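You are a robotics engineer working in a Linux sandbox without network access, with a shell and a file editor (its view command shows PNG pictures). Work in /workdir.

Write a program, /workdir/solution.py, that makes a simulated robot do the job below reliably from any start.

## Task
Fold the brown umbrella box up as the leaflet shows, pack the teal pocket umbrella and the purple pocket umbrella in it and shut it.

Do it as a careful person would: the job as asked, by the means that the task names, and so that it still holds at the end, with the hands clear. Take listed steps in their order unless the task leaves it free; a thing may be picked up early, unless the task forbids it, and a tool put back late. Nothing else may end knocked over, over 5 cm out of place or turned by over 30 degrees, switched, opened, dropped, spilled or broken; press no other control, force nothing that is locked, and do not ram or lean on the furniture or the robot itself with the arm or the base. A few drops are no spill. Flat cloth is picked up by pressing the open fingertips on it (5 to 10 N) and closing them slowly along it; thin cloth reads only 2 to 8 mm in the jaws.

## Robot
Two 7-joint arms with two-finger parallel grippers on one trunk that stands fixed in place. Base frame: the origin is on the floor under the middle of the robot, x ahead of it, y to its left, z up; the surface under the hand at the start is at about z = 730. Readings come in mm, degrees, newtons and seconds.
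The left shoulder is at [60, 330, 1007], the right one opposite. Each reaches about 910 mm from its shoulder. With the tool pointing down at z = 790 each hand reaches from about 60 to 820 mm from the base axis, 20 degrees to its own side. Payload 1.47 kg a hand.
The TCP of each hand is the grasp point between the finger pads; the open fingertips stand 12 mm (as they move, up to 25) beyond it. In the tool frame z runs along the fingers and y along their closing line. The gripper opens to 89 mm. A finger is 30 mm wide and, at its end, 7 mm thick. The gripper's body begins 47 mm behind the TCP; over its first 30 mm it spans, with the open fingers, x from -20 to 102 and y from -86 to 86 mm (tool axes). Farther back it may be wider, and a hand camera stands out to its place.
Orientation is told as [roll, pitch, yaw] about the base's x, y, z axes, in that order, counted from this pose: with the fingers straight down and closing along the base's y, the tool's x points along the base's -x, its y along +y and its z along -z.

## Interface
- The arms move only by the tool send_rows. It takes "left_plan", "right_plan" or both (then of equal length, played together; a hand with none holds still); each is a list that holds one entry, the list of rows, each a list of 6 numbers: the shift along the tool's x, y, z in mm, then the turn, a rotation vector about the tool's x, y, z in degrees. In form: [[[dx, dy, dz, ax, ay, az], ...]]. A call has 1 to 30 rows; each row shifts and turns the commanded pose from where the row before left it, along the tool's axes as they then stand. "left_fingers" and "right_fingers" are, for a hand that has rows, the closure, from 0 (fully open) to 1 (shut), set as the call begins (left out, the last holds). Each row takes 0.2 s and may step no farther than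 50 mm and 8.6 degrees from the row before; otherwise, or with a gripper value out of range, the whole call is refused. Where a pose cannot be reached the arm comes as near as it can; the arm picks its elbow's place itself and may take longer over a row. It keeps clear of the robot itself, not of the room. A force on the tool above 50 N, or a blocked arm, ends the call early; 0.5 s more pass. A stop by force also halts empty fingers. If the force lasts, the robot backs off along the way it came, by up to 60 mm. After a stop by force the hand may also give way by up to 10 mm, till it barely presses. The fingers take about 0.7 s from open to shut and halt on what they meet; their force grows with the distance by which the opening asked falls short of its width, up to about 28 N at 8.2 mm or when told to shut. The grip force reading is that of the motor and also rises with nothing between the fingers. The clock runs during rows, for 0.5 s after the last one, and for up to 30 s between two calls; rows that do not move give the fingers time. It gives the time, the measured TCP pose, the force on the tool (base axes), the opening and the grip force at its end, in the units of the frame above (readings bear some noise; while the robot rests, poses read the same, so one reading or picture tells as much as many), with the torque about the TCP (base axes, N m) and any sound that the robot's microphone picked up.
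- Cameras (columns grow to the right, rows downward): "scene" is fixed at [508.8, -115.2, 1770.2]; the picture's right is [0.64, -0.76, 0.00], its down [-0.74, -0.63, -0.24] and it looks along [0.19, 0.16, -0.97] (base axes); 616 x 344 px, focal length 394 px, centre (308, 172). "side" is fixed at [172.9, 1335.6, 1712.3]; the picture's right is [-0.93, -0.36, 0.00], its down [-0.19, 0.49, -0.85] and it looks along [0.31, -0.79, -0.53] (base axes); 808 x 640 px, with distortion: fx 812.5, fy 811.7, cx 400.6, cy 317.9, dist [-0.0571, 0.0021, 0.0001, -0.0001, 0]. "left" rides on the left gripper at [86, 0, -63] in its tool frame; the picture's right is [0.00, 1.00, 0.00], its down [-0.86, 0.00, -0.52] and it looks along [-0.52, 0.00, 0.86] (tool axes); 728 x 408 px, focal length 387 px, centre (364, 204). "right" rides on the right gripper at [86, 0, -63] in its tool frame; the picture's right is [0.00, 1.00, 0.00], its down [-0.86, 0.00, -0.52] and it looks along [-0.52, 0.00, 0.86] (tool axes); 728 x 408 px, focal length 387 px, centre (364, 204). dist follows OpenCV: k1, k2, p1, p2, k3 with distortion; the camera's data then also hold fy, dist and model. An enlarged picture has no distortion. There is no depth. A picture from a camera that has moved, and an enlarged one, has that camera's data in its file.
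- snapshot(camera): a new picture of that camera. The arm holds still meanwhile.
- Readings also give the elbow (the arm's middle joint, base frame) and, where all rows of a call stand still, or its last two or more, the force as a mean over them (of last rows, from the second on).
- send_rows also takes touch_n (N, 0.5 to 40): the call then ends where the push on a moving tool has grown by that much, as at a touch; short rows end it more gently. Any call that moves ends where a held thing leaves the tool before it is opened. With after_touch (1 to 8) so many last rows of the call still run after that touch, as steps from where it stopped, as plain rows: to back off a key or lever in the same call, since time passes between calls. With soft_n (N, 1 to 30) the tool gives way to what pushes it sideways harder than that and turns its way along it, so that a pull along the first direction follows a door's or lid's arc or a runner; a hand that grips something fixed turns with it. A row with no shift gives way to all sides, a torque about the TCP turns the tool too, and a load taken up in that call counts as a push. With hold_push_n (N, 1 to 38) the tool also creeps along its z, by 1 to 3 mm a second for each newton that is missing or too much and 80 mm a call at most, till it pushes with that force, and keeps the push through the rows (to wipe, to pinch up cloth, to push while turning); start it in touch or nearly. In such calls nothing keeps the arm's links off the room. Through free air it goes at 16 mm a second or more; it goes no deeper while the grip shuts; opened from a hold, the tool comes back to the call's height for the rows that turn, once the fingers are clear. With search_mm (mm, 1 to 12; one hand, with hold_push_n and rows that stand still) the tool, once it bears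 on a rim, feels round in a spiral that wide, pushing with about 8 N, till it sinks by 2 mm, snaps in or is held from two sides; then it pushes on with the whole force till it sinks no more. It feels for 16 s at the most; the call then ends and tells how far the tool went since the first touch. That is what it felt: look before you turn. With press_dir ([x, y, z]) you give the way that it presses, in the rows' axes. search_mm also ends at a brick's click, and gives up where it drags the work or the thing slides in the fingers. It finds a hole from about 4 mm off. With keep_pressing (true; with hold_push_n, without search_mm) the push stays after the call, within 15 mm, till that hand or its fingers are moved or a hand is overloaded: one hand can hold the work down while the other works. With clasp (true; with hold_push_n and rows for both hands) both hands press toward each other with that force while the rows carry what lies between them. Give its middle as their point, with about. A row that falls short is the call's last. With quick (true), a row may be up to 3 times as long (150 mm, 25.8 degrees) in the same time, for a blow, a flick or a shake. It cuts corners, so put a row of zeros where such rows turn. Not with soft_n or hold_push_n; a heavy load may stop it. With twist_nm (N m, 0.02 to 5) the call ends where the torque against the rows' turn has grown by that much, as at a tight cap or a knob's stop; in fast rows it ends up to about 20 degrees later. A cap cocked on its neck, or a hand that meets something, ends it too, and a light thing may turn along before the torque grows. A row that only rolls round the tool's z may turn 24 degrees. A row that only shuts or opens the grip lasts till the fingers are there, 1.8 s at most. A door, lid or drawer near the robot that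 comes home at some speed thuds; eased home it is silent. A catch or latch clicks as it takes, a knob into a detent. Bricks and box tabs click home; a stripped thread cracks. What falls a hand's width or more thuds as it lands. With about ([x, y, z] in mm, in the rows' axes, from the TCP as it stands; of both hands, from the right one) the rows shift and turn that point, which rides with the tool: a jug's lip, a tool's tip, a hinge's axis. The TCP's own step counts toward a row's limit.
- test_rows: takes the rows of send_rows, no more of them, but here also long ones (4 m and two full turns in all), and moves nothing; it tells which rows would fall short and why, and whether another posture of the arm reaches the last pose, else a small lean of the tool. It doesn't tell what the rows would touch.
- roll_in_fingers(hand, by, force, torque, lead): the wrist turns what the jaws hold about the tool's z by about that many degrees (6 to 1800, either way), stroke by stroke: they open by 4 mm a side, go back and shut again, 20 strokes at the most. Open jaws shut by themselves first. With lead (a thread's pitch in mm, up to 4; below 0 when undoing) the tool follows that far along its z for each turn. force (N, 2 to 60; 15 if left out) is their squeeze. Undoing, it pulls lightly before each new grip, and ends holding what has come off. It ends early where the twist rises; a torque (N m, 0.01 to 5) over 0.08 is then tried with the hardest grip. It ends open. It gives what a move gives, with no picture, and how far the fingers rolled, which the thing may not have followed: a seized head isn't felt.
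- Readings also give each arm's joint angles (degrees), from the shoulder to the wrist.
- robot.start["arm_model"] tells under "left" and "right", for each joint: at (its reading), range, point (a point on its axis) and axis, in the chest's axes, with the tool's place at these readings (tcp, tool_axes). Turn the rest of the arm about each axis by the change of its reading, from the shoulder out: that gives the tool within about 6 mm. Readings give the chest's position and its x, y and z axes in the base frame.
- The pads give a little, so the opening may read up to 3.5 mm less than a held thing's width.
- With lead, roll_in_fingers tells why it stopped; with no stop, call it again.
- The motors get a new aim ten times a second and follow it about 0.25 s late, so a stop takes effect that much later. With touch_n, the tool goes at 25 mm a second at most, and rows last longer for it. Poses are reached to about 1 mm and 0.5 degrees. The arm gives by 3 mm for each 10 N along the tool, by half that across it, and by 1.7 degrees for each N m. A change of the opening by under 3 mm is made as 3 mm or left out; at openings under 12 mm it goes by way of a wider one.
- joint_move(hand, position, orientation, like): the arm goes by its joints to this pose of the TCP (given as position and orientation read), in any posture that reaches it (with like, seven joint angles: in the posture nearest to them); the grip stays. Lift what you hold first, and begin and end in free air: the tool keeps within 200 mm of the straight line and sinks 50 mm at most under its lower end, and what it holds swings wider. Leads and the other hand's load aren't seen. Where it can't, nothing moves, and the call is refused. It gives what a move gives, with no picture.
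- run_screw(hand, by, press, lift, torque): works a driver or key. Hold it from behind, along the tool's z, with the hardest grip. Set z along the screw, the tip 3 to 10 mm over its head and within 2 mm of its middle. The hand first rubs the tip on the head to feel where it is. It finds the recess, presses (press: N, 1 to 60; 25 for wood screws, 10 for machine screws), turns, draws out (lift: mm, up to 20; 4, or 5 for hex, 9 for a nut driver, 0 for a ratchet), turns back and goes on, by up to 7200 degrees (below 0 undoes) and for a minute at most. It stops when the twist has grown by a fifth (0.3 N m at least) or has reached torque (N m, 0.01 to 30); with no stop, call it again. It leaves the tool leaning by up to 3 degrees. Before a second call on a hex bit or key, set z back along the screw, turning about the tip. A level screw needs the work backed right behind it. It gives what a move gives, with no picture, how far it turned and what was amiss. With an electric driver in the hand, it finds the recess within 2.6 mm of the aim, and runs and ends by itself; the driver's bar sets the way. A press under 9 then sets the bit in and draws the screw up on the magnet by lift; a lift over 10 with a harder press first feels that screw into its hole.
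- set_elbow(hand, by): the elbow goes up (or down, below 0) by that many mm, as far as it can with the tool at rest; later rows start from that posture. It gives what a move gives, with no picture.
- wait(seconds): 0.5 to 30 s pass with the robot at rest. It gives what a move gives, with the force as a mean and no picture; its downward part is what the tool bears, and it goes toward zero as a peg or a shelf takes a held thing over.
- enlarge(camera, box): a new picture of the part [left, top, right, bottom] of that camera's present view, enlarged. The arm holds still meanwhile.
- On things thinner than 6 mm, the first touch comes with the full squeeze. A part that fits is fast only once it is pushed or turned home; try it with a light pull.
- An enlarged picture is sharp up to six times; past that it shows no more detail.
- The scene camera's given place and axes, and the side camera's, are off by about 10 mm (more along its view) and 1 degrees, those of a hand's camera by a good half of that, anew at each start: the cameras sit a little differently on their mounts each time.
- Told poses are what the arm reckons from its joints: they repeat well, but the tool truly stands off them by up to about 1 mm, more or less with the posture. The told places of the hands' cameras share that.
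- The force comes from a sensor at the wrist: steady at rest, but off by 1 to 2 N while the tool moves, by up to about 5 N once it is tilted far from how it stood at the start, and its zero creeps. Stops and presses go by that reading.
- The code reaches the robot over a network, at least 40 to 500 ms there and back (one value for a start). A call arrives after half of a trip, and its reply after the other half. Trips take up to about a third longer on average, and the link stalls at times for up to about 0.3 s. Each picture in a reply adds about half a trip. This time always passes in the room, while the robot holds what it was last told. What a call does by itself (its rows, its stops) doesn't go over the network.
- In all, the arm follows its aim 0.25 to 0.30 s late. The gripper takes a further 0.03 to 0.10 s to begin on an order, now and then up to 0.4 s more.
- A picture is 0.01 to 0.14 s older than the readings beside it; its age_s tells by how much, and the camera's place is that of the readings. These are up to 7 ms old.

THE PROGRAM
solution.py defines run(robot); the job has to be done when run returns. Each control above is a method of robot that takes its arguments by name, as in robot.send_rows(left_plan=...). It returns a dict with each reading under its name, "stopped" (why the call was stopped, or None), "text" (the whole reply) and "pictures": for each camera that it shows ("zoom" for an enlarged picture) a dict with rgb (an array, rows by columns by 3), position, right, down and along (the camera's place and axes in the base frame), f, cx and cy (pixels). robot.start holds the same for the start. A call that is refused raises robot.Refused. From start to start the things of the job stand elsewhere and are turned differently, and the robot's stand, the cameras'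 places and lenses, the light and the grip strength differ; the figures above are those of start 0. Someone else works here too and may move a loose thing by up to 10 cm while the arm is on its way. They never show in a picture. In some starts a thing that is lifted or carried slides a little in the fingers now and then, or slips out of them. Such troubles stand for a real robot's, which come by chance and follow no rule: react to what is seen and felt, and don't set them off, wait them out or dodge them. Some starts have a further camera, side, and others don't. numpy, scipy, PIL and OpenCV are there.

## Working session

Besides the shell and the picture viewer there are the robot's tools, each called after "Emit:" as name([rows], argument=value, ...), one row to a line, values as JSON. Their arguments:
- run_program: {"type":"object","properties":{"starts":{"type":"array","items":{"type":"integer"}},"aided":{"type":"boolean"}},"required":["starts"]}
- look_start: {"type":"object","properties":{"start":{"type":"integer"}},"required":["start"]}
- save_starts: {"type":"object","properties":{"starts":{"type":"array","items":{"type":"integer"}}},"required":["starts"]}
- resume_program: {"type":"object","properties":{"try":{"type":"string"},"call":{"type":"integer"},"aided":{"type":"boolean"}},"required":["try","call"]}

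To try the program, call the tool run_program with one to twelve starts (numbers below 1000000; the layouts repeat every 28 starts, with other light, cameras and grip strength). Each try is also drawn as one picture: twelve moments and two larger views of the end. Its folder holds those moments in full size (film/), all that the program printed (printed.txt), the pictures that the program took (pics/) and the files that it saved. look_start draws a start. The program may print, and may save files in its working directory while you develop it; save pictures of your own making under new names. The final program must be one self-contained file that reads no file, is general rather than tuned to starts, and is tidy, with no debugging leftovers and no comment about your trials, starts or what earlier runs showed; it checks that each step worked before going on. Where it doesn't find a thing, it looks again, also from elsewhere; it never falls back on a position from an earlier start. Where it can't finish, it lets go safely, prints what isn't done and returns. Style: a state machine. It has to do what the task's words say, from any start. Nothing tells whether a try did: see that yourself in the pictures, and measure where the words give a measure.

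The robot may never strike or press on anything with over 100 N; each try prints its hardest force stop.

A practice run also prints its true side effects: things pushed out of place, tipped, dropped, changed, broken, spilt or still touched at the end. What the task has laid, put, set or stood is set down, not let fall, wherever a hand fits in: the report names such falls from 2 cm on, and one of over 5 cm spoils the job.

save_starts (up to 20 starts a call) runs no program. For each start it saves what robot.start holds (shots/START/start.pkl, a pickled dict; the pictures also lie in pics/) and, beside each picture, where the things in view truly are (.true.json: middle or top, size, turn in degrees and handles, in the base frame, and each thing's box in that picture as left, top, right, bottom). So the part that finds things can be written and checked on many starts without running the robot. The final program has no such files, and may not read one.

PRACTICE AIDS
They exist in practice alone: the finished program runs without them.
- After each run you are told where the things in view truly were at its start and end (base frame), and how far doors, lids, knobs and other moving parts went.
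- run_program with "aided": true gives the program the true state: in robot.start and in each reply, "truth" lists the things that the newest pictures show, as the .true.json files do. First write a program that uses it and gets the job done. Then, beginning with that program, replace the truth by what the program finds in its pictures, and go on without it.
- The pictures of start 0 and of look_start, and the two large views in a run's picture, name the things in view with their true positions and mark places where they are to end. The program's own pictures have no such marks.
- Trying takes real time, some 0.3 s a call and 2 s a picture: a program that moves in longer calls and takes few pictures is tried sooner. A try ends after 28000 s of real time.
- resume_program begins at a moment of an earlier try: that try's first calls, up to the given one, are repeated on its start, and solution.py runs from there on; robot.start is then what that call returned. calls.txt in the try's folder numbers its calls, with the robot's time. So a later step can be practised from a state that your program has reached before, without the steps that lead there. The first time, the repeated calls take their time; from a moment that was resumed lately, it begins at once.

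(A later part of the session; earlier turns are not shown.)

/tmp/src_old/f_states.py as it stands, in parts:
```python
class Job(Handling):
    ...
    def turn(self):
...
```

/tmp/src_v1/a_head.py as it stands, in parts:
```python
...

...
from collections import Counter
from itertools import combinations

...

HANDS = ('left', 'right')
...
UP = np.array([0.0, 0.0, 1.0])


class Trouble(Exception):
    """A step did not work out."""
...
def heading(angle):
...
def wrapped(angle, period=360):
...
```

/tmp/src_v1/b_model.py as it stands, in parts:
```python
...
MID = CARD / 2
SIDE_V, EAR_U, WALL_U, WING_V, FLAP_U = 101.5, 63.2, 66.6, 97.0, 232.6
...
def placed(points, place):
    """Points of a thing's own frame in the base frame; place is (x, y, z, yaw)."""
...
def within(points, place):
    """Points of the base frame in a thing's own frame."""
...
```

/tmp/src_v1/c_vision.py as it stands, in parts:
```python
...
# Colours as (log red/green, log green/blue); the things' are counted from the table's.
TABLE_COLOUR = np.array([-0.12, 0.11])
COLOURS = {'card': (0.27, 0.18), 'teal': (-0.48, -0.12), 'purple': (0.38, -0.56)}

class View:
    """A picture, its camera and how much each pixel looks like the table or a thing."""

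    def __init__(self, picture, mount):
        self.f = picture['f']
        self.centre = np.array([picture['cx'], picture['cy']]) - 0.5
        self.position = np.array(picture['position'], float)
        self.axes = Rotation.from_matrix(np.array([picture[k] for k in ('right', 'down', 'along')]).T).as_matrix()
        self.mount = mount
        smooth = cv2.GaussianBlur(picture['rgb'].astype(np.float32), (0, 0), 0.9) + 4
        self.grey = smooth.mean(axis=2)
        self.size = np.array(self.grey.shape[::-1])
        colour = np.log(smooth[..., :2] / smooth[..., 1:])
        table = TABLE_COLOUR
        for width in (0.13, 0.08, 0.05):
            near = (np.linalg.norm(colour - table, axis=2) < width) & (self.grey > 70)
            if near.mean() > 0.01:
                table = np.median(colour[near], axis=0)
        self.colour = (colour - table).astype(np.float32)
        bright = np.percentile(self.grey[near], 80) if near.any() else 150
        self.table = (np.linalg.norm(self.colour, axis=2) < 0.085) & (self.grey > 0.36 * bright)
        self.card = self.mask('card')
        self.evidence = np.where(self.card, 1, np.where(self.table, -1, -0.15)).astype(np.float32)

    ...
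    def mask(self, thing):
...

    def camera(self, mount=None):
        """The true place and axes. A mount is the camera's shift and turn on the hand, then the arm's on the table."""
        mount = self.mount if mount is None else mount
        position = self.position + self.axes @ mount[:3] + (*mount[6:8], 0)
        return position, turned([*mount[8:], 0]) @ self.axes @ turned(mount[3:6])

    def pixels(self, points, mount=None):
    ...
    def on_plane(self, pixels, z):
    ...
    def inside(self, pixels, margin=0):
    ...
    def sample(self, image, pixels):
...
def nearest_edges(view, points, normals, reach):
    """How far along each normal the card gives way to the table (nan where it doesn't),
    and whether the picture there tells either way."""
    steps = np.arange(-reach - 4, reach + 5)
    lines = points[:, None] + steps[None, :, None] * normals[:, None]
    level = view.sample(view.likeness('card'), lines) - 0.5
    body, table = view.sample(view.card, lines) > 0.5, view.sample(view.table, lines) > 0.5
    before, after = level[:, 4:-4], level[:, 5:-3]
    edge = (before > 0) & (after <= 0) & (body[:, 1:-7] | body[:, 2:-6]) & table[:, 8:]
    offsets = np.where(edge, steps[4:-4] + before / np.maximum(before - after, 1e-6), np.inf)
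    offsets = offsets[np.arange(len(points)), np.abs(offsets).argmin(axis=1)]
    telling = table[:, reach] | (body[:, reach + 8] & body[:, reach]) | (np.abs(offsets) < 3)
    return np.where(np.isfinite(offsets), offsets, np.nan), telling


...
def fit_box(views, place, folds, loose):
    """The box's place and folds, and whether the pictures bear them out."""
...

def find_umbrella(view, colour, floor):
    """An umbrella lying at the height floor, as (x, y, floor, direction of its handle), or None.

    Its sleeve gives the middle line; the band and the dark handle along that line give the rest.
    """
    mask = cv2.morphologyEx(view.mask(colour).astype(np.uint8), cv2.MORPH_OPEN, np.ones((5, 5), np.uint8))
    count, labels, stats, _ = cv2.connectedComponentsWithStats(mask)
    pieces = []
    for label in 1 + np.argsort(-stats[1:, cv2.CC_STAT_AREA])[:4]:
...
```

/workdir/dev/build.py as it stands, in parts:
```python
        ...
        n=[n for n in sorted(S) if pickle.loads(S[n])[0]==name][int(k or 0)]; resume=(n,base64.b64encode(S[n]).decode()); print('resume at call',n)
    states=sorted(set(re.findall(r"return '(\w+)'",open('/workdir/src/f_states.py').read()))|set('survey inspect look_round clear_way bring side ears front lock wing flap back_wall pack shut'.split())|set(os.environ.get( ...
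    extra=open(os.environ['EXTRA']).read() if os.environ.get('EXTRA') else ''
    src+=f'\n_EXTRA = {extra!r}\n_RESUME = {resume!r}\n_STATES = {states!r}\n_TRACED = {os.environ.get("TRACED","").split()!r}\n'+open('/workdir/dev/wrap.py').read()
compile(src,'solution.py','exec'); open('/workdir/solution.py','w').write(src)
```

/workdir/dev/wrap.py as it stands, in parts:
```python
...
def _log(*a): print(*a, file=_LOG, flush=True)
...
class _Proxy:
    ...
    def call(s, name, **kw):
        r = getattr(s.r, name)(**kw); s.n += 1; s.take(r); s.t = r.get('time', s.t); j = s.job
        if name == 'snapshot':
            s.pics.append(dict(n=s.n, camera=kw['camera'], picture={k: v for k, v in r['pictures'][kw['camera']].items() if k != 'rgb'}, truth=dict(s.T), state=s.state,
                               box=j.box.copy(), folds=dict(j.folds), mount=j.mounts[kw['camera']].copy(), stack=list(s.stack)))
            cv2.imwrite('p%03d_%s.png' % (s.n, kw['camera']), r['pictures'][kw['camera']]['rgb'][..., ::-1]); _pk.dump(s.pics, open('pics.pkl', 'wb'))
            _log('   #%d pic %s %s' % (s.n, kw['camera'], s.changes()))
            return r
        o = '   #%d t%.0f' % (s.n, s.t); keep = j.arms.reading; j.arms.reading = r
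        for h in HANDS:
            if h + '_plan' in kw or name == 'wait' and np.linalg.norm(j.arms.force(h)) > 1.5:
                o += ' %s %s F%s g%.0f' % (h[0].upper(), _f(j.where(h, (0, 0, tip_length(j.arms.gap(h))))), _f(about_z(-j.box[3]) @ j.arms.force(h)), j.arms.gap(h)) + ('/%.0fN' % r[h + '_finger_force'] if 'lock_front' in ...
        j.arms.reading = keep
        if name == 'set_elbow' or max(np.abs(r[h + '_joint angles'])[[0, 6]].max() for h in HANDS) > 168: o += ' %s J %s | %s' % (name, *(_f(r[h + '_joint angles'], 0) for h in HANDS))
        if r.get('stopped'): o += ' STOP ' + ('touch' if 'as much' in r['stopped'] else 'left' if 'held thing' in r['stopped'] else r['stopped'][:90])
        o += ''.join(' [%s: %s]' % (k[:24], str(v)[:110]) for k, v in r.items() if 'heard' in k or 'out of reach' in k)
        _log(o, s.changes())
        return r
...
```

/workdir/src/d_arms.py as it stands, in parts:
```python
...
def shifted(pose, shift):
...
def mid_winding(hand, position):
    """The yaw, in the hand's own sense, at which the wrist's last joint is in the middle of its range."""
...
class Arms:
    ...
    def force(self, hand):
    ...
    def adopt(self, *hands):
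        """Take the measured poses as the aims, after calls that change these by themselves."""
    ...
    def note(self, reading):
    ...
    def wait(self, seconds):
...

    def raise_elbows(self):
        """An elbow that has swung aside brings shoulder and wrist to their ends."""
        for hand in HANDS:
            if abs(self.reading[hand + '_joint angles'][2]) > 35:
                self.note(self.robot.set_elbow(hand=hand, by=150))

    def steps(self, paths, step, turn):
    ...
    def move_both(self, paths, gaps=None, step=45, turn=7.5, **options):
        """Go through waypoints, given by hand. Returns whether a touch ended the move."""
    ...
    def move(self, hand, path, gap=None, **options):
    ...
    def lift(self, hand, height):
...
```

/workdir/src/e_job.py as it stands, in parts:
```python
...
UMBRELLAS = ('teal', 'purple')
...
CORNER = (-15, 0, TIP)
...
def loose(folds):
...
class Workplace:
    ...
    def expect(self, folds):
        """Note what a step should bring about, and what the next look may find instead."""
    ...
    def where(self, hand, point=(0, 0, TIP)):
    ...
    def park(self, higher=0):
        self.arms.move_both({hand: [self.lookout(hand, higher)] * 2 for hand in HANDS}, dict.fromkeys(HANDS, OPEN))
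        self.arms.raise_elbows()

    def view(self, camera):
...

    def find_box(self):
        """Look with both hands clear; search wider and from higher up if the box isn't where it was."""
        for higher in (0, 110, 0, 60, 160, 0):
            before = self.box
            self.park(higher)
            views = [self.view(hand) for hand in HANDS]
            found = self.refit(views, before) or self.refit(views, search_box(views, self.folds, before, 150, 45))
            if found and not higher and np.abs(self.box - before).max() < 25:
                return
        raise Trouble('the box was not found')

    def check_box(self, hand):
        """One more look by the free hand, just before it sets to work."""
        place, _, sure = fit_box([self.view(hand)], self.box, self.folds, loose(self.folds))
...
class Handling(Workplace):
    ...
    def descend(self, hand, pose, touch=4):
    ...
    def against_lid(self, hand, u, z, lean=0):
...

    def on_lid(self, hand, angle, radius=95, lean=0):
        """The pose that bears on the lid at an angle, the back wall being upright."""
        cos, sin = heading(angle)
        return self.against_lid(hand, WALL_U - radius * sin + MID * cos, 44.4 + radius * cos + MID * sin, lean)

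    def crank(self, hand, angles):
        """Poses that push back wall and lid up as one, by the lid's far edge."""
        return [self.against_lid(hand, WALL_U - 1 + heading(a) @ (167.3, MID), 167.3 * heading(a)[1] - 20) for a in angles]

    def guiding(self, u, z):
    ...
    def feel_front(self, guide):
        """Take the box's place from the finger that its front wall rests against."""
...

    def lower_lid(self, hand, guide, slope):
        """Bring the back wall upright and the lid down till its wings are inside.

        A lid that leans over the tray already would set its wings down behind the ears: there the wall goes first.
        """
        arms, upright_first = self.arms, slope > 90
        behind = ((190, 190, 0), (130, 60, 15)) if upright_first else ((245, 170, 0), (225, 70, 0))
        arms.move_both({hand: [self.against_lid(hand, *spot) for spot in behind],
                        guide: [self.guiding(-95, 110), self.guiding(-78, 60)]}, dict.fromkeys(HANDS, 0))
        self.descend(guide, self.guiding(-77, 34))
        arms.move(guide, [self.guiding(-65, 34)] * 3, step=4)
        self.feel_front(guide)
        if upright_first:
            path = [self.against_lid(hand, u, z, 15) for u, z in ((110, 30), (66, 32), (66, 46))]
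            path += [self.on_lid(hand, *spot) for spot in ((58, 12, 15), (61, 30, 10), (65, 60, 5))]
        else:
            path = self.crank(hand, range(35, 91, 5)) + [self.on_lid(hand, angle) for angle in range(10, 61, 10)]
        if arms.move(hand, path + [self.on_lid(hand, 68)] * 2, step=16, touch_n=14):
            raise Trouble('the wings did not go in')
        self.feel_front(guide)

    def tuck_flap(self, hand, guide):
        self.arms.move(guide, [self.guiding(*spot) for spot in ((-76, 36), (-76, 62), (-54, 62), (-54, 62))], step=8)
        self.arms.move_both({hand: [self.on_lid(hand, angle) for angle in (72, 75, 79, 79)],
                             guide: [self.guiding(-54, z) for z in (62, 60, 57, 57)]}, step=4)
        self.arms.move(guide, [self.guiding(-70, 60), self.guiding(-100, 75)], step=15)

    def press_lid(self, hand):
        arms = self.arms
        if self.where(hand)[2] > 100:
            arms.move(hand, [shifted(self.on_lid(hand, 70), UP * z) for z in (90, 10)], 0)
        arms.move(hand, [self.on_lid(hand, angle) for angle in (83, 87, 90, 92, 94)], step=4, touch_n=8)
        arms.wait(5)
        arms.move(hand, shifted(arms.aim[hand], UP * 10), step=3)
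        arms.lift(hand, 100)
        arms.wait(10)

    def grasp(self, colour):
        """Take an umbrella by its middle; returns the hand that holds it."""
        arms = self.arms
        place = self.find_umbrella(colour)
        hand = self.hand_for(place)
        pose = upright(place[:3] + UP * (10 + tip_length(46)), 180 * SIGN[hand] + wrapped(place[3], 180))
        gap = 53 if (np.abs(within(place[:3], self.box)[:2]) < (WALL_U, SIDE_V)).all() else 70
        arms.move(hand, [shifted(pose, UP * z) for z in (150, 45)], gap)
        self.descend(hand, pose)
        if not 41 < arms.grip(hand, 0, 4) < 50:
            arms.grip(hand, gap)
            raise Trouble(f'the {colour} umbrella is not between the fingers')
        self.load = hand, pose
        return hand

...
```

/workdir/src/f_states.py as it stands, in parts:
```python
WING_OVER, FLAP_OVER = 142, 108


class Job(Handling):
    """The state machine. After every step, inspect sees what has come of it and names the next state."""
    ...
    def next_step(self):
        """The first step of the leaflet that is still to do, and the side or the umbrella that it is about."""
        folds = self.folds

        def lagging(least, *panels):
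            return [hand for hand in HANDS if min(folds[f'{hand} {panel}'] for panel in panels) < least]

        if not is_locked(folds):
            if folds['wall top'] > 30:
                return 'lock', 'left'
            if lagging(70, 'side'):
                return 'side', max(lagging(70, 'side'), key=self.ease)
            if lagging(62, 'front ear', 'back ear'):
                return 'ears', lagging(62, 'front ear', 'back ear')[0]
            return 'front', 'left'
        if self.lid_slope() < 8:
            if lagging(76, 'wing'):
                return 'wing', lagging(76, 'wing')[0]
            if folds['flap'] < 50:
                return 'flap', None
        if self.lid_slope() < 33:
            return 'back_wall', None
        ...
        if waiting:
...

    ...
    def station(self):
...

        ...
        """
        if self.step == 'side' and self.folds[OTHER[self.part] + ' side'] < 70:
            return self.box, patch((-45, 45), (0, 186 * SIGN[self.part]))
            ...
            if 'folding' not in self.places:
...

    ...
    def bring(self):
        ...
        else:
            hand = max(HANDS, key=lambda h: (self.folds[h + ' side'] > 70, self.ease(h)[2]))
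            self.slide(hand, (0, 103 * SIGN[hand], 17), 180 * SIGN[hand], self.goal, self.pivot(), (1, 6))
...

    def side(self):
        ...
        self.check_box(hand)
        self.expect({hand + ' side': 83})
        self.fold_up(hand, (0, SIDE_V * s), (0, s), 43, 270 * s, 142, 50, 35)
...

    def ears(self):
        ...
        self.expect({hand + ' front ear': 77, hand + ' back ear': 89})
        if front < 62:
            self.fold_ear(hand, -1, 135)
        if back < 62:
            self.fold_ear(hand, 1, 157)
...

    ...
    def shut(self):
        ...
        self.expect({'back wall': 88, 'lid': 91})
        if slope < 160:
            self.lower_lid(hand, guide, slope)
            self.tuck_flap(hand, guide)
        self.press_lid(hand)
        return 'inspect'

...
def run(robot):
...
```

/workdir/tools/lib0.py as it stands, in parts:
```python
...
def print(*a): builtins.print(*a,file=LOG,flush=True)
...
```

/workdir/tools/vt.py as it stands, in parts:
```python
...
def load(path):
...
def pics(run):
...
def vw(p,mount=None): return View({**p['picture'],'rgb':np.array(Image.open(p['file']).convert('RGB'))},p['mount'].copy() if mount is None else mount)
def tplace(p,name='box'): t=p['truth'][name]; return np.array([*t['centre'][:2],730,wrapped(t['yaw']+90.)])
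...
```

Emit:
save_starts(starts=[160,161,162,163,164,165,166,167,168,169,170,171,172,173,174,175,176,177,178,179])

```text
shots/160: start.pkl, pics/000_scene.true.json, pics/000_right.true.json, pics/000_left.true.json, pics/000_side.true.json
shots/161: start.pkl, pics/000_scene.true.json, pics/000_right.true.json, pics/000_left.true.json, pics/000_side.true.json
shots/162: start.pkl, pics/000_scene.true.json, pics/000_right.true.json, pics/000_left.true.json, pics/000_side.true.json
shots/163: start.pkl, pics/000_scene.true.json, pics/000_right.true.json, pics/000_left.true.json, pics/000_side.true.json
shots/164: start.pkl, pics/000_scene.true.json, pics/000_right.true.json, pics/000_left.true.json, pics/000_side.true.json
shots/165: start.pkl, pics/000_scene.true.json, pics/000_right.true.json, pics/000_left.true.json, pics/000_side.true.json
shots/166: start.pkl, pics/000_scene.true.json, pics/000_right.true.json, pics/000_left.true.json, pics/000_side.true.json
shots/167: start.pkl, pics/000_scene.true.json, pics/000_right.true.json, pics/000_left.true.json, pics/000_side.true.json
shots/168: start.pkl, pics/000_scene.true.json, pics/000_right.true.json, pics/000_left.true.json, pics/000_side.true.json
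shots/169: start.pkl, pics/000_scene.true.json, pics/000_right.true.json, pics/000_left.true.json, pics/000_side.true.json
shots/170: start.pkl, pics/000_scene.true.json, pics/000_right.true.json, pics/000_left.true.json, pics/000_side.true.json
shots/171: start.pkl, pics/000_scene.true.json, pics/000_right.true.json, pics/000_left.true.json, pics/000_side.true.json
shots/172: start.pkl, pics/000_scene.true.json, pics/000_right.true.json, pics/000_left.true.json, pics/000_side.true.json
shots/173: start.pkl, pics/000_scene.true.json, pics/000_right.true.json, pics/000_left.true.json, pics/000_side.true.json
shots/174: start.pkl, pics/000_scene.true.json, pics/000_right.true.json, pics/000_left.true.json, pics/000_side.true.json
shots/175: start.pkl, pics/000_scene.true.json, pics/000_right.true.json, pics/000_left.true.json, pics/000_side.true.json
shots/176: start.pkl, pics/000_scene.true.json, pics/000_right.true.json, pics/000_left.true.json, pics/000_side.true.json
shots/177: start.pkl, pics/000_scene.true.json, pics/000_right.true.json, pics/000_left.true.json, pics/000_side.true.json
shots/178: start.pkl, pics/000_scene.true.json, pics/000_right.true.json, pics/000_left.true.json, pics/000_side.true.json
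shots/179: start.pkl, pics/000_scene.true.json, pics/000_right.true.json, pics/000_left.true.json, pics/000_side.true.json
```

```bash
cd /workdir; python3 - <<'E'
import cv2,numpy as np
ims=[]
for n in list(range(120,180)):
    im=cv2.imread(f'shots/{n}/pics/000_left.png'); im=cv2.resize(im,(200,112),interpolation=cv2.INTER_AREA); cv2.putText(im,str(n),(2,12),0,0.4,(0,255,255),1); ims.append(im)
cv2.imwrite('view/a.png',np.vstack([np.hstack(ims[i:i+6]) for i in range(0,60,6)]))
E
```

```text
(no output)
```

View /workdir/view/a.png

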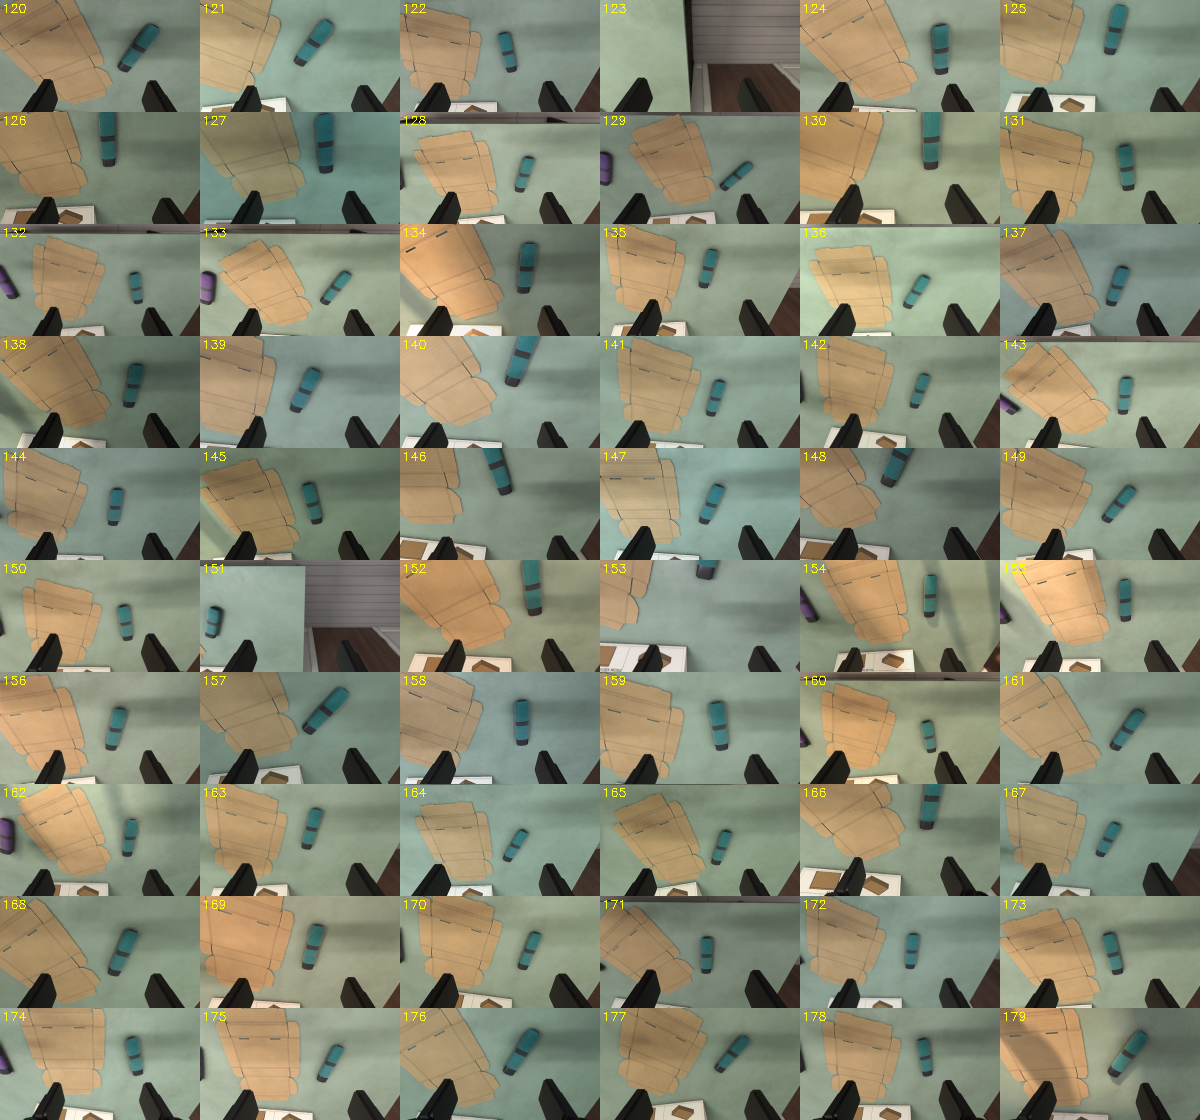

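```bash
cd /workdir; cat > tools/cstat2.py <<'E'
exec(open('/workdir/tools/vt.py').read())
def truth(n):
    T={}
    for f in glob.glob(f'/workdir/shots/{n}/pics/*.true.json'):
        for t in json.load(open(f))['things']: T[t['name']]=t
    pl=lambda t:np.array([*t['centre'][:2],730,wrapped(t['yaw']+90.)])
    return pl(T['brown umbrella box']),{k:pl(T[k+' pocket umbrella']) for k in UMBRELLAS}
def samples(n,cam):
    s=pickle.load(open(f'/workdir/shots/{n}/start.pkl','rb')); B,U=truth(n); p=s['pictures'][cam]; v=View(p,np.zeros(10))
    sm=cv2.GaussianBlur(p['rgb'].astype(np.float32),(0,0),0.9)+4; col=np.log(sm[...,:2]/sm[...,1:])
    px=np.mgrid[0:270:2,0:728:2].reshape(2,-1).T; w=v.on_plane(px[:,::-1].astype(float),730); l=within(w,B)
    card=(l[:,0]>-135)&(l[:,0]<240)&(np.abs(l[:,1])<75); tab=~((l[:,0]>-180)&(l[:,0]<290)&(np.abs(l[:,1])<170))&(w[:,0]>430)&(w[:,0]<760)&(np.abs(w[:,1])<450)
    um={}
    for k,u in U.items():
        m=np.abs(within(v.on_plane(px[:,::-1].astype(float),758),u)); tab&=(m[:,0]>115)|(m[:,1]>55); um[k]=px[(m[:,0]<50)&(m[:,0]>22)&(m[:,1]<11)]
    return v,col,px[tab],px[card],um
if __name__=='__main__':
  rows=[];dirs=[]
  for n in [*range(28),*range(120,180)]:
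    for cam in HANDS:
        v,col,t,c,um=samples(n,cam)
        if len(t)<2000 or len(c)<500: continue
        T=col[t[:,0],t[:,1]]; C=col[c[:,0],c[:,1]]; m=np.median(T,0); d=np.linalg.svd(T-m,full_matrices=False); sd=d[1]/np.sqrt(len(T))
        ft,fc=v.table[t[:,0],t[:,1]].mean(),v.card[c[:,0],c[:,1]].mean(); fu=[v.mask(k)[q[:,0],q[:,1]].mean() for k,q in um.items() if len(q)>50]
        rows.append((*m,*(np.median(C,0)-m)))
        if sd[0]>0.025 or min(ft,fc,*fu)<0.93: print(n,cam[0],'T',m,'sd',sd.round(3)*100,'dir',d[2][0]*np.sign(d[2][0][0]),'C',np.median(C,0)-m,'ok %.2f %.2f'%(ft,fc),np.array(fu),'false card %.2f'%v.card[t[:,0],t[:,1]].mean())
  print(np.percentile(rows,[0,5,50,95,100],axis=0))
E
python3 tools/cstat2.py
```

```text
0 l T [-0.08  0.18] sd [0.7 0.4] dir [ 0.73 -0.68] C [0.28 0.18] ok 1.00 0.99 [0.8] false card 0.00
1 r T [-0.04  0.11] sd [1.  0.5] dir [ 0.9  -0.44] C [0.27 0.18] ok 1.00 0.99 [0.02 0.98] false card 0.00
3 r T [-0.13  0.09] sd [1.3 0.6] dir [ 0.73 -0.68] C [0.27 0.18] ok 1.00 0.99 [0.8  0.91] false card 0.00
6 l T [-0.13  0.06] sd [0.9 0.5] dir [ 0.75 -0.67] C [0.27 0.18] ok 1.00 0.99 [0.84] false card 0.00
8 l T [-0.09  0.11] sd [0.8 0.5] dir [ 0.65 -0.76] C [0.27 0.18] ok 1.00 0.99 [0.9] false card 0.00
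9 l T [-0.04  0.18] sd [1.1 0.5] dir [ 0.62 -0.79] C [0.28 0.19] ok 1.00 0.99 [0.81] false card 0.00
15 r T [-0.11  0.11] sd [0.6 0.3] dir [ 0.85 -0.53] C [0.27 0.19] ok 1.00 0.99 [0.8] false card 0.00
17 l T [-0.09  0.16] sd [2. 1.] dir [ 0.9  -0.44] C [0.27 0.18] ok 1.00 0.99 [0.95 0.92] false card 0.00
17 r T [-0.07  0.14] sd [3.4 1. ] dir [0.6 0.8] C [0.23 0.17] ok 1.00 0.99 [1.] false card 0.00
19 l T [-0.17  0.07] sd [1.  0.6] dir [ 0.73 -0.69] C [0.27 0.17] ok 1.00 0.99 [0.92] false card 0.00
22 r T [-0.24  0.01] sd [0.6 0.3] dir [ 0.92 -0.39] C [0.27 0.17] ok 0.00 0.00 [1.] false card 0.00
23 r T [-0.05  0.09] sd [2.2 0.9] dir [0.99 0.13] C [0.27 0.18] ok 0.98 0.99 [0.   0.95] false card 0.00
27 r T [-0.1   0.15] sd [1.  0.6] dir [ 0.78 -0.63] C [0.27 0.19] ok 1.00 0.99 [0.52 1.  ] false card 0.00
120 r T [-0.1   0.09] sd [2.6 1.3] dir [0.78 0.62] C [0.25 0.17] ok 1.00 0.99 [0.97] false card 0.00
121 r T [-0.08  0.14] sd [0.9 0.4] dir [ 0.89 -0.46] C [0.27 0.19] ok 1.00 0.99 [0.8] false card 0.00
122 l T [-0.1   0.07] sd [1.3 0.9] dir [0.96 0.27] C [0.27 0.18] ok 1.00 0.99 [0.9] false card 0.00
123 r T [0.   0.21] sd [1.1 0.6] dir [ 0.68 -0.74] C [0.27 0.19] ok 0.00 1.00 [1.] false card 0.00
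130 l T [-0.05  0.2 ] sd [1.1 0.6] dir [ 0.38 -0.93] C [0.28 0.19] ok 1.00 0.99 [0.82] false card 0.00
132 l T [-0.1   0.12] sd [0.9 0.5] dir [ 0.72 -0.7 ] C [0.28 0.18] ok 1.00 1.00 [1.   0.58] false card 0.00
133 l T [-0.07  0.15] sd [1.1 0.5] dir [ 0.77 -0.64] C [0.27 0.17] ok 1.00 0.99 [1.   0.78] false card 0.00
134 r T [-0.04  0.14] sd [2.4 0.6] dir [0.63 0.77] C [0.28 0.2 ] ok 0.98 1.00 [0.87] false card 0.00
135 r T [-0.09  0.12] sd [1.  0.3] dir [ 0.83 -0.56] C [0.27 0.18] ok 1.00 0.99 [0.51 1.  ] false card 0.00
136 r T [-0.07  0.16] sd [0.8 0.4] dir [ 0.9  -0.43] C [0.26 0.17] ok 1.00 0.99 [0.34 1.  ] false card 0.00
137 l T [-0.12  0.06] sd [1.1 0.5] dir [ 0.18 -0.98] C [0.28 0.18] ok 1.00 0.99 [0.85] false card 0.00
138 l T [-0.14  0.14] sd [2.6 1.1] dir [0.76 0.65] C [0.32 0.2 ] ok 0.99 0.99 [1.] false card 0.00
139 r T [-0.11  0.05] sd [1.1 0.3] dir [ 0.87 -0.49] C [0.27 0.18] ok 1.00 0.99 [0.41 1.  ] false card 0.00
140 r T [-0.11  0.04] sd [0.7 0.3] dir [ 0.85 -0.53] C [0.27 0.17] ok 1.00 0.99 [0.86] false card 0.00
141 r T [-0.08  0.14] sd [1.  0.5] dir [ 0.81 -0.59] C [0.27 0.19] ok 1.00 0.99 [0.92] false card 0.00
143 l T [-0.08  0.14] sd [1.1 0.4] dir [ 0.67 -0.75] C [0.27 0.18] ok 1.00 0.99 [0.92 0.98] false card 0.00
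144 r T [-0.14  0.05] sd [0.9 0.4] dir [ 0.81 -0.58] C [0.27 0.19] ok 1.00 1.00 [0.84] false card 0.00
145 r T [-0.09  0.15] sd [2.6 1.3] dir [0.91 0.42] C [0.26 0.17] ok 1.00 0.99 [1.] false card 0.00
146 r T [-0.07  0.14] sd [1.  0.4] dir [ 0.89 -0.45] C [0.26 0.19] ok 0.99 0.98 [0.81] false card 0.00
150 l T [-0.06  0.14] sd [1.  0.7] dir [ 0.95 -0.3 ] C [0.27 0.18] ok 1.00 1.00 [0.83] false card 0.00
154 l T [-0.06  0.19] sd [3.  1.1] dir [0.8  0.61] C [0.3  0.19] ok 1.00 0.99 [1.   0.72] false card 0.00
157 l T [-0.15  0.09] sd [0.6 0.4] dir [ 0.88 -0.48] C [0.27 0.18] ok 1.00 1.00 [0.88] false card 0.00
158 r T [-0.08  0.08] sd [0.9 0.4] dir [ 0.8 -0.6] C [0.27 0.2 ] ok 1.00 1.00 [0.82] false card 0.00
160 r T [-0.05  0.19] sd [1.3 0.9] dir [ 0.79 -0.61] C [0.28 0.18] ok 0.99 0.99 [0.84] false card 0.00
168 l T [-0.11  0.15] sd [0.8 0.4] dir [ 0.51 -0.86] C [0.28 0.18] ok 1.00 0.99 [0.92] false card 0.00
168 r T [-0.11  0.11] sd [1.  0.4] dir [ 0.57 -0.82] C [0.27 0.19] ok 1.00 0.99 [0.85] false card 0.00
171 l T [-0.1   0.12] sd [1.  0.4] dir [ 0.56 -0.83] C [0.28 0.17] ok 1.00 0.99 [0.9] false card 0.00
173 r T [-0.08  0.14] sd [1.1 0.4] dir [ 0.79 -0.61] C [0.26 0.19] ok 1.00 0.99 [0.14 1.  ] false card 0.00
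174 l T [-0.1   0.12] sd [7.1 0.7] dir [ 0.56 -0.83] C [0.27 0.18] ok 0.95 0.99 [0.99] false card 0.00
176 l T [-0.15  0.1 ] sd [1.3 0.6] dir [ 0.77 -0.63] C [0.27 0.18] ok 0.99 0.98 [0.5] false card 0.00
178 l T [-0.09  0.13] sd [1.1 0.7] dir [ 0.92 -0.39] C [0.27 0.18] ok 0.99 0.99 [0.81] false card 0.00
179 l T [-0.08  0.13] sd [4.4 1.2] dir [0.8  0.59] C [0.29 0.18] ok 0.92 0.99 [0.89] false card 0.00
[[-0.24  0.01  0.23  0.13]
 [-0.15  0.06  0.26  0.17]
 [-0.09  0.13  0.27  0.18]
 [-0.04  0.19  0.29  0.19]
 [ 0.    0.21  0.35  0.24]]
```

```bash
cd /workdir; cat > tools/refit.py <<'E'
"""refit.py RUN... : refit logged inspect pictures and umbrella looks with the present vision code"""
exec(open('/workdir/tools/vt.py').read())
from multiprocessing import Pool
def one(run):
    P=pics(run); E=[];A=[];un=0;U=[];miss=0;D={}
    for a,b in zip(P,P[1:]):
        if a['stack']==['find_box'] and b['stack']==['find_box'] and a['camera']=='left':
            T=b['truth']; folds={k:(T[k.replace('lid ','')]['now'] if abs(T.get(k.replace('lid ',''),{}).get('now',x)-x)>25 else x) if x else 0 for k,x in a['folds'].items()}
            place=tplace(b); place[3]=a['box'][3]+wrapped(place[3]-a['box'][3]); V=[vw(a),vw(b)]
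            info=[]; ft=fit
            def f2(*x): r=ft(*x); info.append(r[2].min()); return r
            globals()['fit']=f2
            p,f,sure=fit_box(V,place+(3,-3,0,1),folds,loose(folds)); globals()['fit']=ft
            E.append(np.abs(p-place)[[0,1,3]]); A.append(info[0]); un+=not sure
    for a in P:
        if 'find_umbrella' in a['stack']:
            for k in UMBRELLAS:
                if k in a['truth']:
                    t=tplace(a,k); v=vw(a)
                    if v.inside(v.pixels(placed([(-88,0,20),(88,0,20)],t)),3).all() and np.linalg.norm(v.position[:2]-t[:2])<150:
                        u=find_umbrella(v,k,730)
                        if u is None: miss+=1
                        else: U.append((np.linalg.norm((u-t)[:2]),abs(wrapped(u[3]-t[3],180))))
    return '%s box mean %s max %s ag %.2f/%.2f unsure %d/%d | umb max %s miss %d/%d'%(run[4:],np.mean(E,0),np.max(E,0),np.mean(A),min(A),un,len(E),np.max(U,0),miss,miss+len(U))
with Pool(4) as p: print('\n'.join(p.map(one,sys.argv[1:])))
E
nproc; time python3 tools/refit.py 034_start10{0,2,4,7} 033_start{5,17}
python3 - <<'E'
def sub(f,a,b):
    s=open(f).read(); assert s.count(a)==1,(f,a,s.count(a)); open(f,'w').write(s.replace(a,b))
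C='src/c_vision.py'
s=open(C).read()
a=s.index("TABLE_COLOUR = np"); b=s.index("class View:")
s=s[:a]+'''TABLE_COLOUR = np.array([-0.10, 0.12])
COLOURS = {'card': (0.27, 0.18), 'teal': (-0.48, -0.12), 'purple': (0.38, -0.56)}


def table_colour(colours):
    """The table's colour under a camera's cast: a common one, near the usual, with the card's beside it."""
    cell, reach = 0.03, 20
    counts = np.histogram2d(*(colours - TABLE_COLOUR).T, (np.arange(-reach, reach + 2) - 0.5) * cell)[0]
    counts = cv2.GaussianBlur(counts / max(len(colours), 1), (0, 0), 1)
    casts = np.stack(np.mgrid[-reach:reach + 1, -reach:reach + 1], -1) * cell
    usual = np.exp(-(casts @ heading(40) / 0.15) ** 2 - (casts @ heading(130) / 0.08) ** 2)
    card = np.roll(counts, -np.round(np.divide(COLOURS['card'], cell)).astype(int), (0, 1))
    table = TABLE_COLOUR + casts.reshape(-1, 2)[(counts * (card + 0.002) * usual).argmax()]
    near = colours[np.linalg.norm(colours - table, axis=1) < 0.06]
    return np.median(near, axis=0) if len(near) else table


'''+s[b:]
a=s.index("        table = TABLE_COLOUR\n"); b=s.index("    def camera(")
s=s[:a]+'''        self.colour = (colour - table_colour(colour[self.grey > 60][::3])).astype(np.float32)
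        warmth, tinge = self.likeness('card'), self.unlikeness('card')
        table = (np.abs(warmth) < 0.5) & (np.abs(tinge + 0.3 * warmth) < 0.22)
        bright = np.percentile(self.grey[table], 80) if table.any() else 150
        self.table = table & (self.grey > 0.33 * bright)
        self.card = self.mask('card') & (self.grey > 0.27 * bright)
        self.evidence = np.where(self.card, 1, np.where(self.table, -1, -0.15)).astype(np.float32)

    def likeness(self, thing):
        """0 on the table, about 1 on the thing; a warm lamp shifts both toward the card's."""
        colour = np.array(COLOURS[thing], np.float32)
        return self.colour @ colour / (colour @ colour)

    def unlikeness(self, thing):
        colour = np.array(COLOURS[thing], np.float32)
        return self.colour @ (colour[1], -colour[0]) / (colour @ colour)

    def mask(self, thing):
        along = self.likeness(thing)
        return (along > 0.6) & (along < 2.6) & (np.abs(self.unlikeness(thing)) < 0.4 * along) & (self.grey > 22)

'''+s[b:]
open(C,'w').write(s)
sub(C,'''    level = view.sample(view.likeness('card'), lines) - 0.5
''','''    level = view.sample(view.likeness('card'), lines)
''')
sub(C,'''    before, after = level[:, 4:-4], level[:, 5:-3]
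    edge = (before > 0) & (after <= 0) & (body[:, 1:-7] | body[:, 2:-6]) & table[:, 8:]
''','''    inner = np.maximum(level[:, 1:-7], level[:, 2:-6])
    middle = level[:, 8:] + 0.5
    before, after = level[:, 4:-4] - middle, level[:, 5:-3] - middle
    edge = (before > 0) & (after <= 0) & (inner > middle + 0.1) & (body[:, 1:-7] | body[:, 2:-6]) & table[:, 8:]
''')
E
python3 tools/refit.py 034_start10{0,2,4,7} 033_start{5,17}; python3 tools/cstat2.py | awk '/ok 0\.[0-8]|ok [01]\.[0-9]+ 0\.[0-8]|card 0.0[1-9]|card 0.[1-9]/'
```

```text
2
start100 box mean [0.34 0.44 0.16] max [0.92 0.79 0.36] ag 0.98/0.93 unsure 0/16 | umb max [1.7  0.77] miss 0/9
start102 box mean [0.83 0.5  0.32] max [1.71 1.69 0.9 ] ag 0.91/0.70 unsure 0/20 | umb max [2.81 0.95] miss 0/9
start104 box mean [0.47 0.41 0.18] max [0.95 1.15 0.44] ag 0.81/0.20 unsure 4/19 | umb max [1.46 0.67] miss 0/9
start107 box mean [0.35 0.34 0.17] max [0.82 0.64 0.5 ] ag 0.99/0.92 unsure 0/16 | umb max [1.85 0.62] miss 0/9
start5 box mean [0.45 0.67 0.21] max [1.03 1.29 0.5 ] ag 0.98/0.82 unsure 0/17 | umb max [2.12 0.92] miss 0/9
start17 box mean [0.35 0.5  0.24] max [0.87 1.11 0.69] ag 0.98/0.94 unsure 0/16 | umb max [2.58 0.6 ] miss 0/7
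start100 box mean [0.31 0.36 0.16] max [0.92 0.61 0.36] ag 0.98/0.93 unsure 0/16 | umb max [1.83 0.77] miss 0/9
start102 box mean [0.69 0.52 0.34] max [1.5  1.63 0.94] ag 0.98/0.94 unsure 0/20 | umb max [2.83 1.27] miss 0/9
start104 box mean [0.35 0.58 0.17] max [0.75 1.28 0.4 ] ag 0.88/0.54 unsure 4/19 | umb max [1.45 0.75] miss 0/9
start107 box mean [0.34 0.34 0.17] max [0.81 0.66 0.5 ] ag 0.99/0.87 unsure 0/16 | umb max [1.97 0.62] miss 0/9
start5 box mean [0.44 0.73 0.2 ] max [0.98 1.29 0.48] ag 0.99/0.95 unsure 0/17 | umb max [2.12 0.92] miss 0/9
start17 box mean [0.39 0.5  0.23] max [0.83 1.14 0.74] ag 0.99/0.93 unsure 0/16 | umb max [2.58 0.56] miss 0/7
real	0m28.914s
user	0m53.540s
sys	0m1.630s
```

```bash
cd /workdir; python3 - <<'E'
def sub(f,a,b):
    s=open(f).read(); assert s.count(a)==1,(f,a,s.count(a)); open(f,'w').write(s.replace(a,b))
D,E,F='src/d_arms.py','src/e_job.py','src/f_states.py'
s=open(E).read()
a=s.index("    def on_lid("); b=s.index("    def crank(")
s=s[:a]+'''    def on_lid(self, hand, lid, radius=95, wall=90, lean=0):
        """The pose that bears on the lid's outside, at given folds of lid and back wall."""
        u, z = 43.1 * heading(wall) + radius * heading(wall + lid) + MID * heading(wall + lid - 90)
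        return self.against_lid(hand, WALL_U + u, MID + z, lean)

'''+s[b:]
a=s.index("    def lower_lid("); b=s.index("    def grasp(")
s=s[:a]+'''    def lower_lid(self, hand, guide, slope):
        """Bring the back wall upright and the lid down till its wings are inside, the guide backing the front wall.

        A lid that stands steep already is pushed near its crease, or its wings would come down behind the ears.
        """
        arms, lid = self.arms, slope - 50
        if slope < 75:
            behind = [self.against_lid(hand, 245, 170), self.against_lid(hand, 225, 70)]
            path = self.crank(hand, range(35, 91, 5)) + [self.on_lid(hand, angle) for angle in range(10, 61, 10)]
        elif slope < 140:
            behind = [self.against_lid(hand, 200, 190), self.against_lid(hand, 135, 70, 22)]
            path = [self.on_lid(hand, lid + (wall - 50) / 4, 25, wall, 22) for wall in (45, 60, 75, 96)]
            path.append(self.on_lid(hand, lid / 2 + 38, 55, 94, 12))
        else:
            behind, path = [self.against_lid(hand, 60, 190), self.on_lid(hand, 45)], []
        arms.move_both({hand: behind, guide: [self.guiding(-105, 110), self.guiding(-86, 60)]}, dict.fromkeys(HANDS, 0))
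        self.descend(guide, self.guiding(-77, 34))
        arms.move(guide, [self.guiding(-65, 34)] * 3, step=4)
        self.feel_front(guide)
        if arms.move(hand, path + [self.on_lid(hand, 68)] * 2, step=16, touch_n=14):
            raise Trouble('the wings did not go in')
        self.feel_front(guide)

    def tuck_flap(self, hand, guide):
        """Bend the flap in till its edge is past the wall's top, and lower the lid so that it goes down inside."""
        arms, crease = self.arms, (WALL_U, 44.4) + 123 * heading(157)
        sweep = [crease + 28 * heading(157 + flap) + MID * heading(67 + flap) for flap in (45, 60, 75, 90)]
        arms.move(guide, [self.guiding(*spot) for spot in ((-85, 38), (-85, 81), *sweep)], step=8)
        for goal in ((-52.5, 65), (-50, 65), (-47.5, 65)):
            aim = np.array(goal)
            for _ in range(3):
                arms.move(guide, [self.guiding(*aim)] * 3, step=5)
                aim = goal + np.clip(aim - self.where(guide, CORNER)[::2], -8, 8)
            arms.move_both({hand: [self.on_lid(hand, angle) for angle in (71, 74, 78, 78, 78)],
                            guide: [self.guiding(*aim - (0, drop)) for drop in (3, 6, 9, 9, 9)]}, step=4)
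            if arms.force(hand)[2] < 10:
                arms.move(guide, [self.guiding(-70, 62), self.guiding(-100, 75)], step=15)
                return
            arms.move(hand, [self.on_lid(hand, 68)] * 3, step=6)
        raise Trouble('the flap did not go in')

    def press_lid(self, hand):
        arms = self.arms
        arms.move(hand, [self.on_lid(hand, angle) for angle in (83, 87, 91, 91)], step=4, touch_n=12)
        arms.wait(5)
        arms.move(hand, shifted(arms.aim[hand], UP * 10), step=3)
        arms.lift(hand, 100)
        arms.wait(10)

'''+s[b:]
open(E,'w').write(s)
sub(F,'''        if slope < 160:
            self.lower_lid(hand, guide, slope)
            self.tuck_flap(hand, guide)
''','''        self.lower_lid(hand, guide, slope)
        self.tuck_flap(hand, guide)
''')
sub(E,'''            if found and not higher and np.abs(self.box - before).max() < 25:
                return
''','''            if found and not higher and np.abs(self.box - before).max() < 25:
                self.rivals = []
                return
            if not found:
                self.rivals += [{name: angle} for name in loose(self.folds) for angle in range(0, 91, 30)]
''')
sub(D,'''    def raise_elbows(self):
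        """An elbow that has swung aside brings shoulder and wrist to their ends."""
        for hand in HANDS:
            if abs(self.reading[hand + '_joint angles'][2]) > 35:
                self.note(self.robot.set_elbow(hand=hand, by=150))
''','''    def square_up(self):
        """Put each elbow over the line from shoulder to hand, where shoulder and wrist have the most room to turn."""
        for hand in HANDS:
            position, joints = self.reading[hand + '_position'], self.reading[hand + '_joint angles']
            like = [180 - mid_winding(hand, position), 0, 0, 120, 0, 70, joints[6]]
            if abs(joints[2]) > 25:
                with suppress(self.robot.Refused):
                    self.note(self.robot.joint_move(hand=hand, position=position, like=like,
                                                    orientation=self.reading[hand + '_orientation']))
                    self.adopt(hand)

    def raise_elbows(self):
        for hand in HANDS:
            _, slant, swing = np.abs(self.reading[hand + '_joint angles'][:3])
            if slant > 10 and swing > 40:
                self.note(self.robot.set_elbow(hand=hand, by=150))
''')
sub('src/a_head.py',"from itertools","from contextlib import suppress\nfrom itertools")
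sub(F,"        arms.raise_elbows()\n","        arms.square_up()\n")
s=open(F).read()
s=s.replace("WING_OVER, FLAP_OVER = 142, 108\n","WING_OVER, FLAP_OVER = 142, 115\nSTANDING, EAR_IN, WING_UP, FLAP_UP = 55, 62, 76, 50\n")
s=s.replace("lagging(70, 'side')","lagging(STANDING, 'side')").replace("lagging(62, ","lagging(EAR_IN, ").replace("lagging(76, ","lagging(WING_UP, ").replace("folds['flap'] < 50","folds['flap'] < FLAP_UP")
s=s.replace("' side'] < 70","' side'] < STANDING").replace("' side'] > 70","' side'] > STANDING").replace("front < 62","front < EAR_IN").replace("back < 62","back < EAR_IN")
s=s.replace("self.expect({hand + ' side': 83})","self.expect({hand + ' side': 83, hand + ' front ear': -5, hand + ' back ear': -5})")
open(F,'w').write(s)
sub('dev/wrap.py',"if name == 'set_elbow' or","if name in ('set_elbow', 'joint_move') or")
E
cat > dev/x_variants.py <<'E'
_k=int(P.T['box']['centre'][0]+P.T['box']['centre'][1]*3)
globals()['_SAB']=[_k%2==0]
_log('VARIANT',FLAP_OVER,_SAB)
def _sab(f,k=_k):
    def g(self,*a):
        if _SAB[0]:
            _SAB[0]=False
            if k%4==0: self.arms.wait(8); raise Trouble('sabotage')
            self.arms.move(a[0],[self.on_lid(a[0],76)]*2,step=4,touch_n=10); self.arms.wait(15); raise Trouble('sabotage')
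        return f(self,*a)
    return g
Job.tuck_flap=_sab(Job.tuck_flap)
E
python3 dev/build.py final; python3 dev/fake.py 3 | tail -5; EXTRA=dev/x_variants.py python3 dev/build.py dev; python3 - <<'E'
import pickle,numpy as np
for n in (22,123,127,134,151,154,162,179):
    s=pickle.load(open(f'/workdir/shots/{n}/start.pkl','rb')); print(n,np.round(s['left_position']),np.round(s['right_position']),np.round(s['left_orientation']),np.round(s['right_orientation']),np.round(s['left_joint angles']),np.round(s['right_joint angles']))
E
```

```text
shut: the flap did not go in
3 t 537 calls 243 pics 57  -1 [] {}
22 [ 423.  187. 1045.] [ 409. -216. 1035.] [0. 0. 0.] [0. 0. 0.] [  39.  -18.  -15.  122.   -5.   76. -154.] [  79.  -36.  -47.  126.  -26.   81. -138.]
123 [495. 608. 986.] [ 542. -309. 1010.] [0. 0. 0.] [ 0. -0.  0.] [ -4.  10. -31. 104.   5.  68. 144.] [ 102.  -29.  -85.  107.  -30.   77. -155.]
127 [492. 208. 965.] [ 443. -135. 1061.] [0. 0. 0.] [ 0.  0. -0.] [ 107.  -35.  -78.  119.  -36.   73. -136.] [  56.  -11.  -26.  112.   -5.   78. -149.]
134 [512. 176. 985.] [ 487. -198.  981.] [-0. -0.  0.] [0. 0. 0.] [  14.    1.    5.  113.    0.   66. -161.] [  76.   -9.  -56.  120.   -8.   65. -156.]
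151 [ 397.  546. 1058.] [ 443. -309. 1008.] [0. 0. 0.] [-0.  0.  0.] [-31. -15.  -1. 118.  -0.  78. 148.] [  69.  -34.  -54.  127.  -28.   77. -152.]
154 [ 434.  160. 1072.] [ 553. -264.  975.] [ 0.  0. -0.] [ 0. -0.  0.] [  40.  -14.  -13.  114.   -3.   80. -153.] [ 114.  -36.  -90.  108.  -38.   76. -145.]
162 [ 441.  141. 1065.] [ 565. -223.  963.] [0. 0. 0.] [0. 0. 0.] [  49.  -11.  -20.  112.   -4.   79. -150.] [ -56.   39.   86.  104.  -40.   77. -140.]
179 [505.  83. 978.] [ 395. -240. 1068.] [0. 0. 0.] [0. 0. 0.] [   5.    8.   26.  106.   -4.   66. -148.] [  76.  -40.  -43.  124.  -26.   88. -139.]
```

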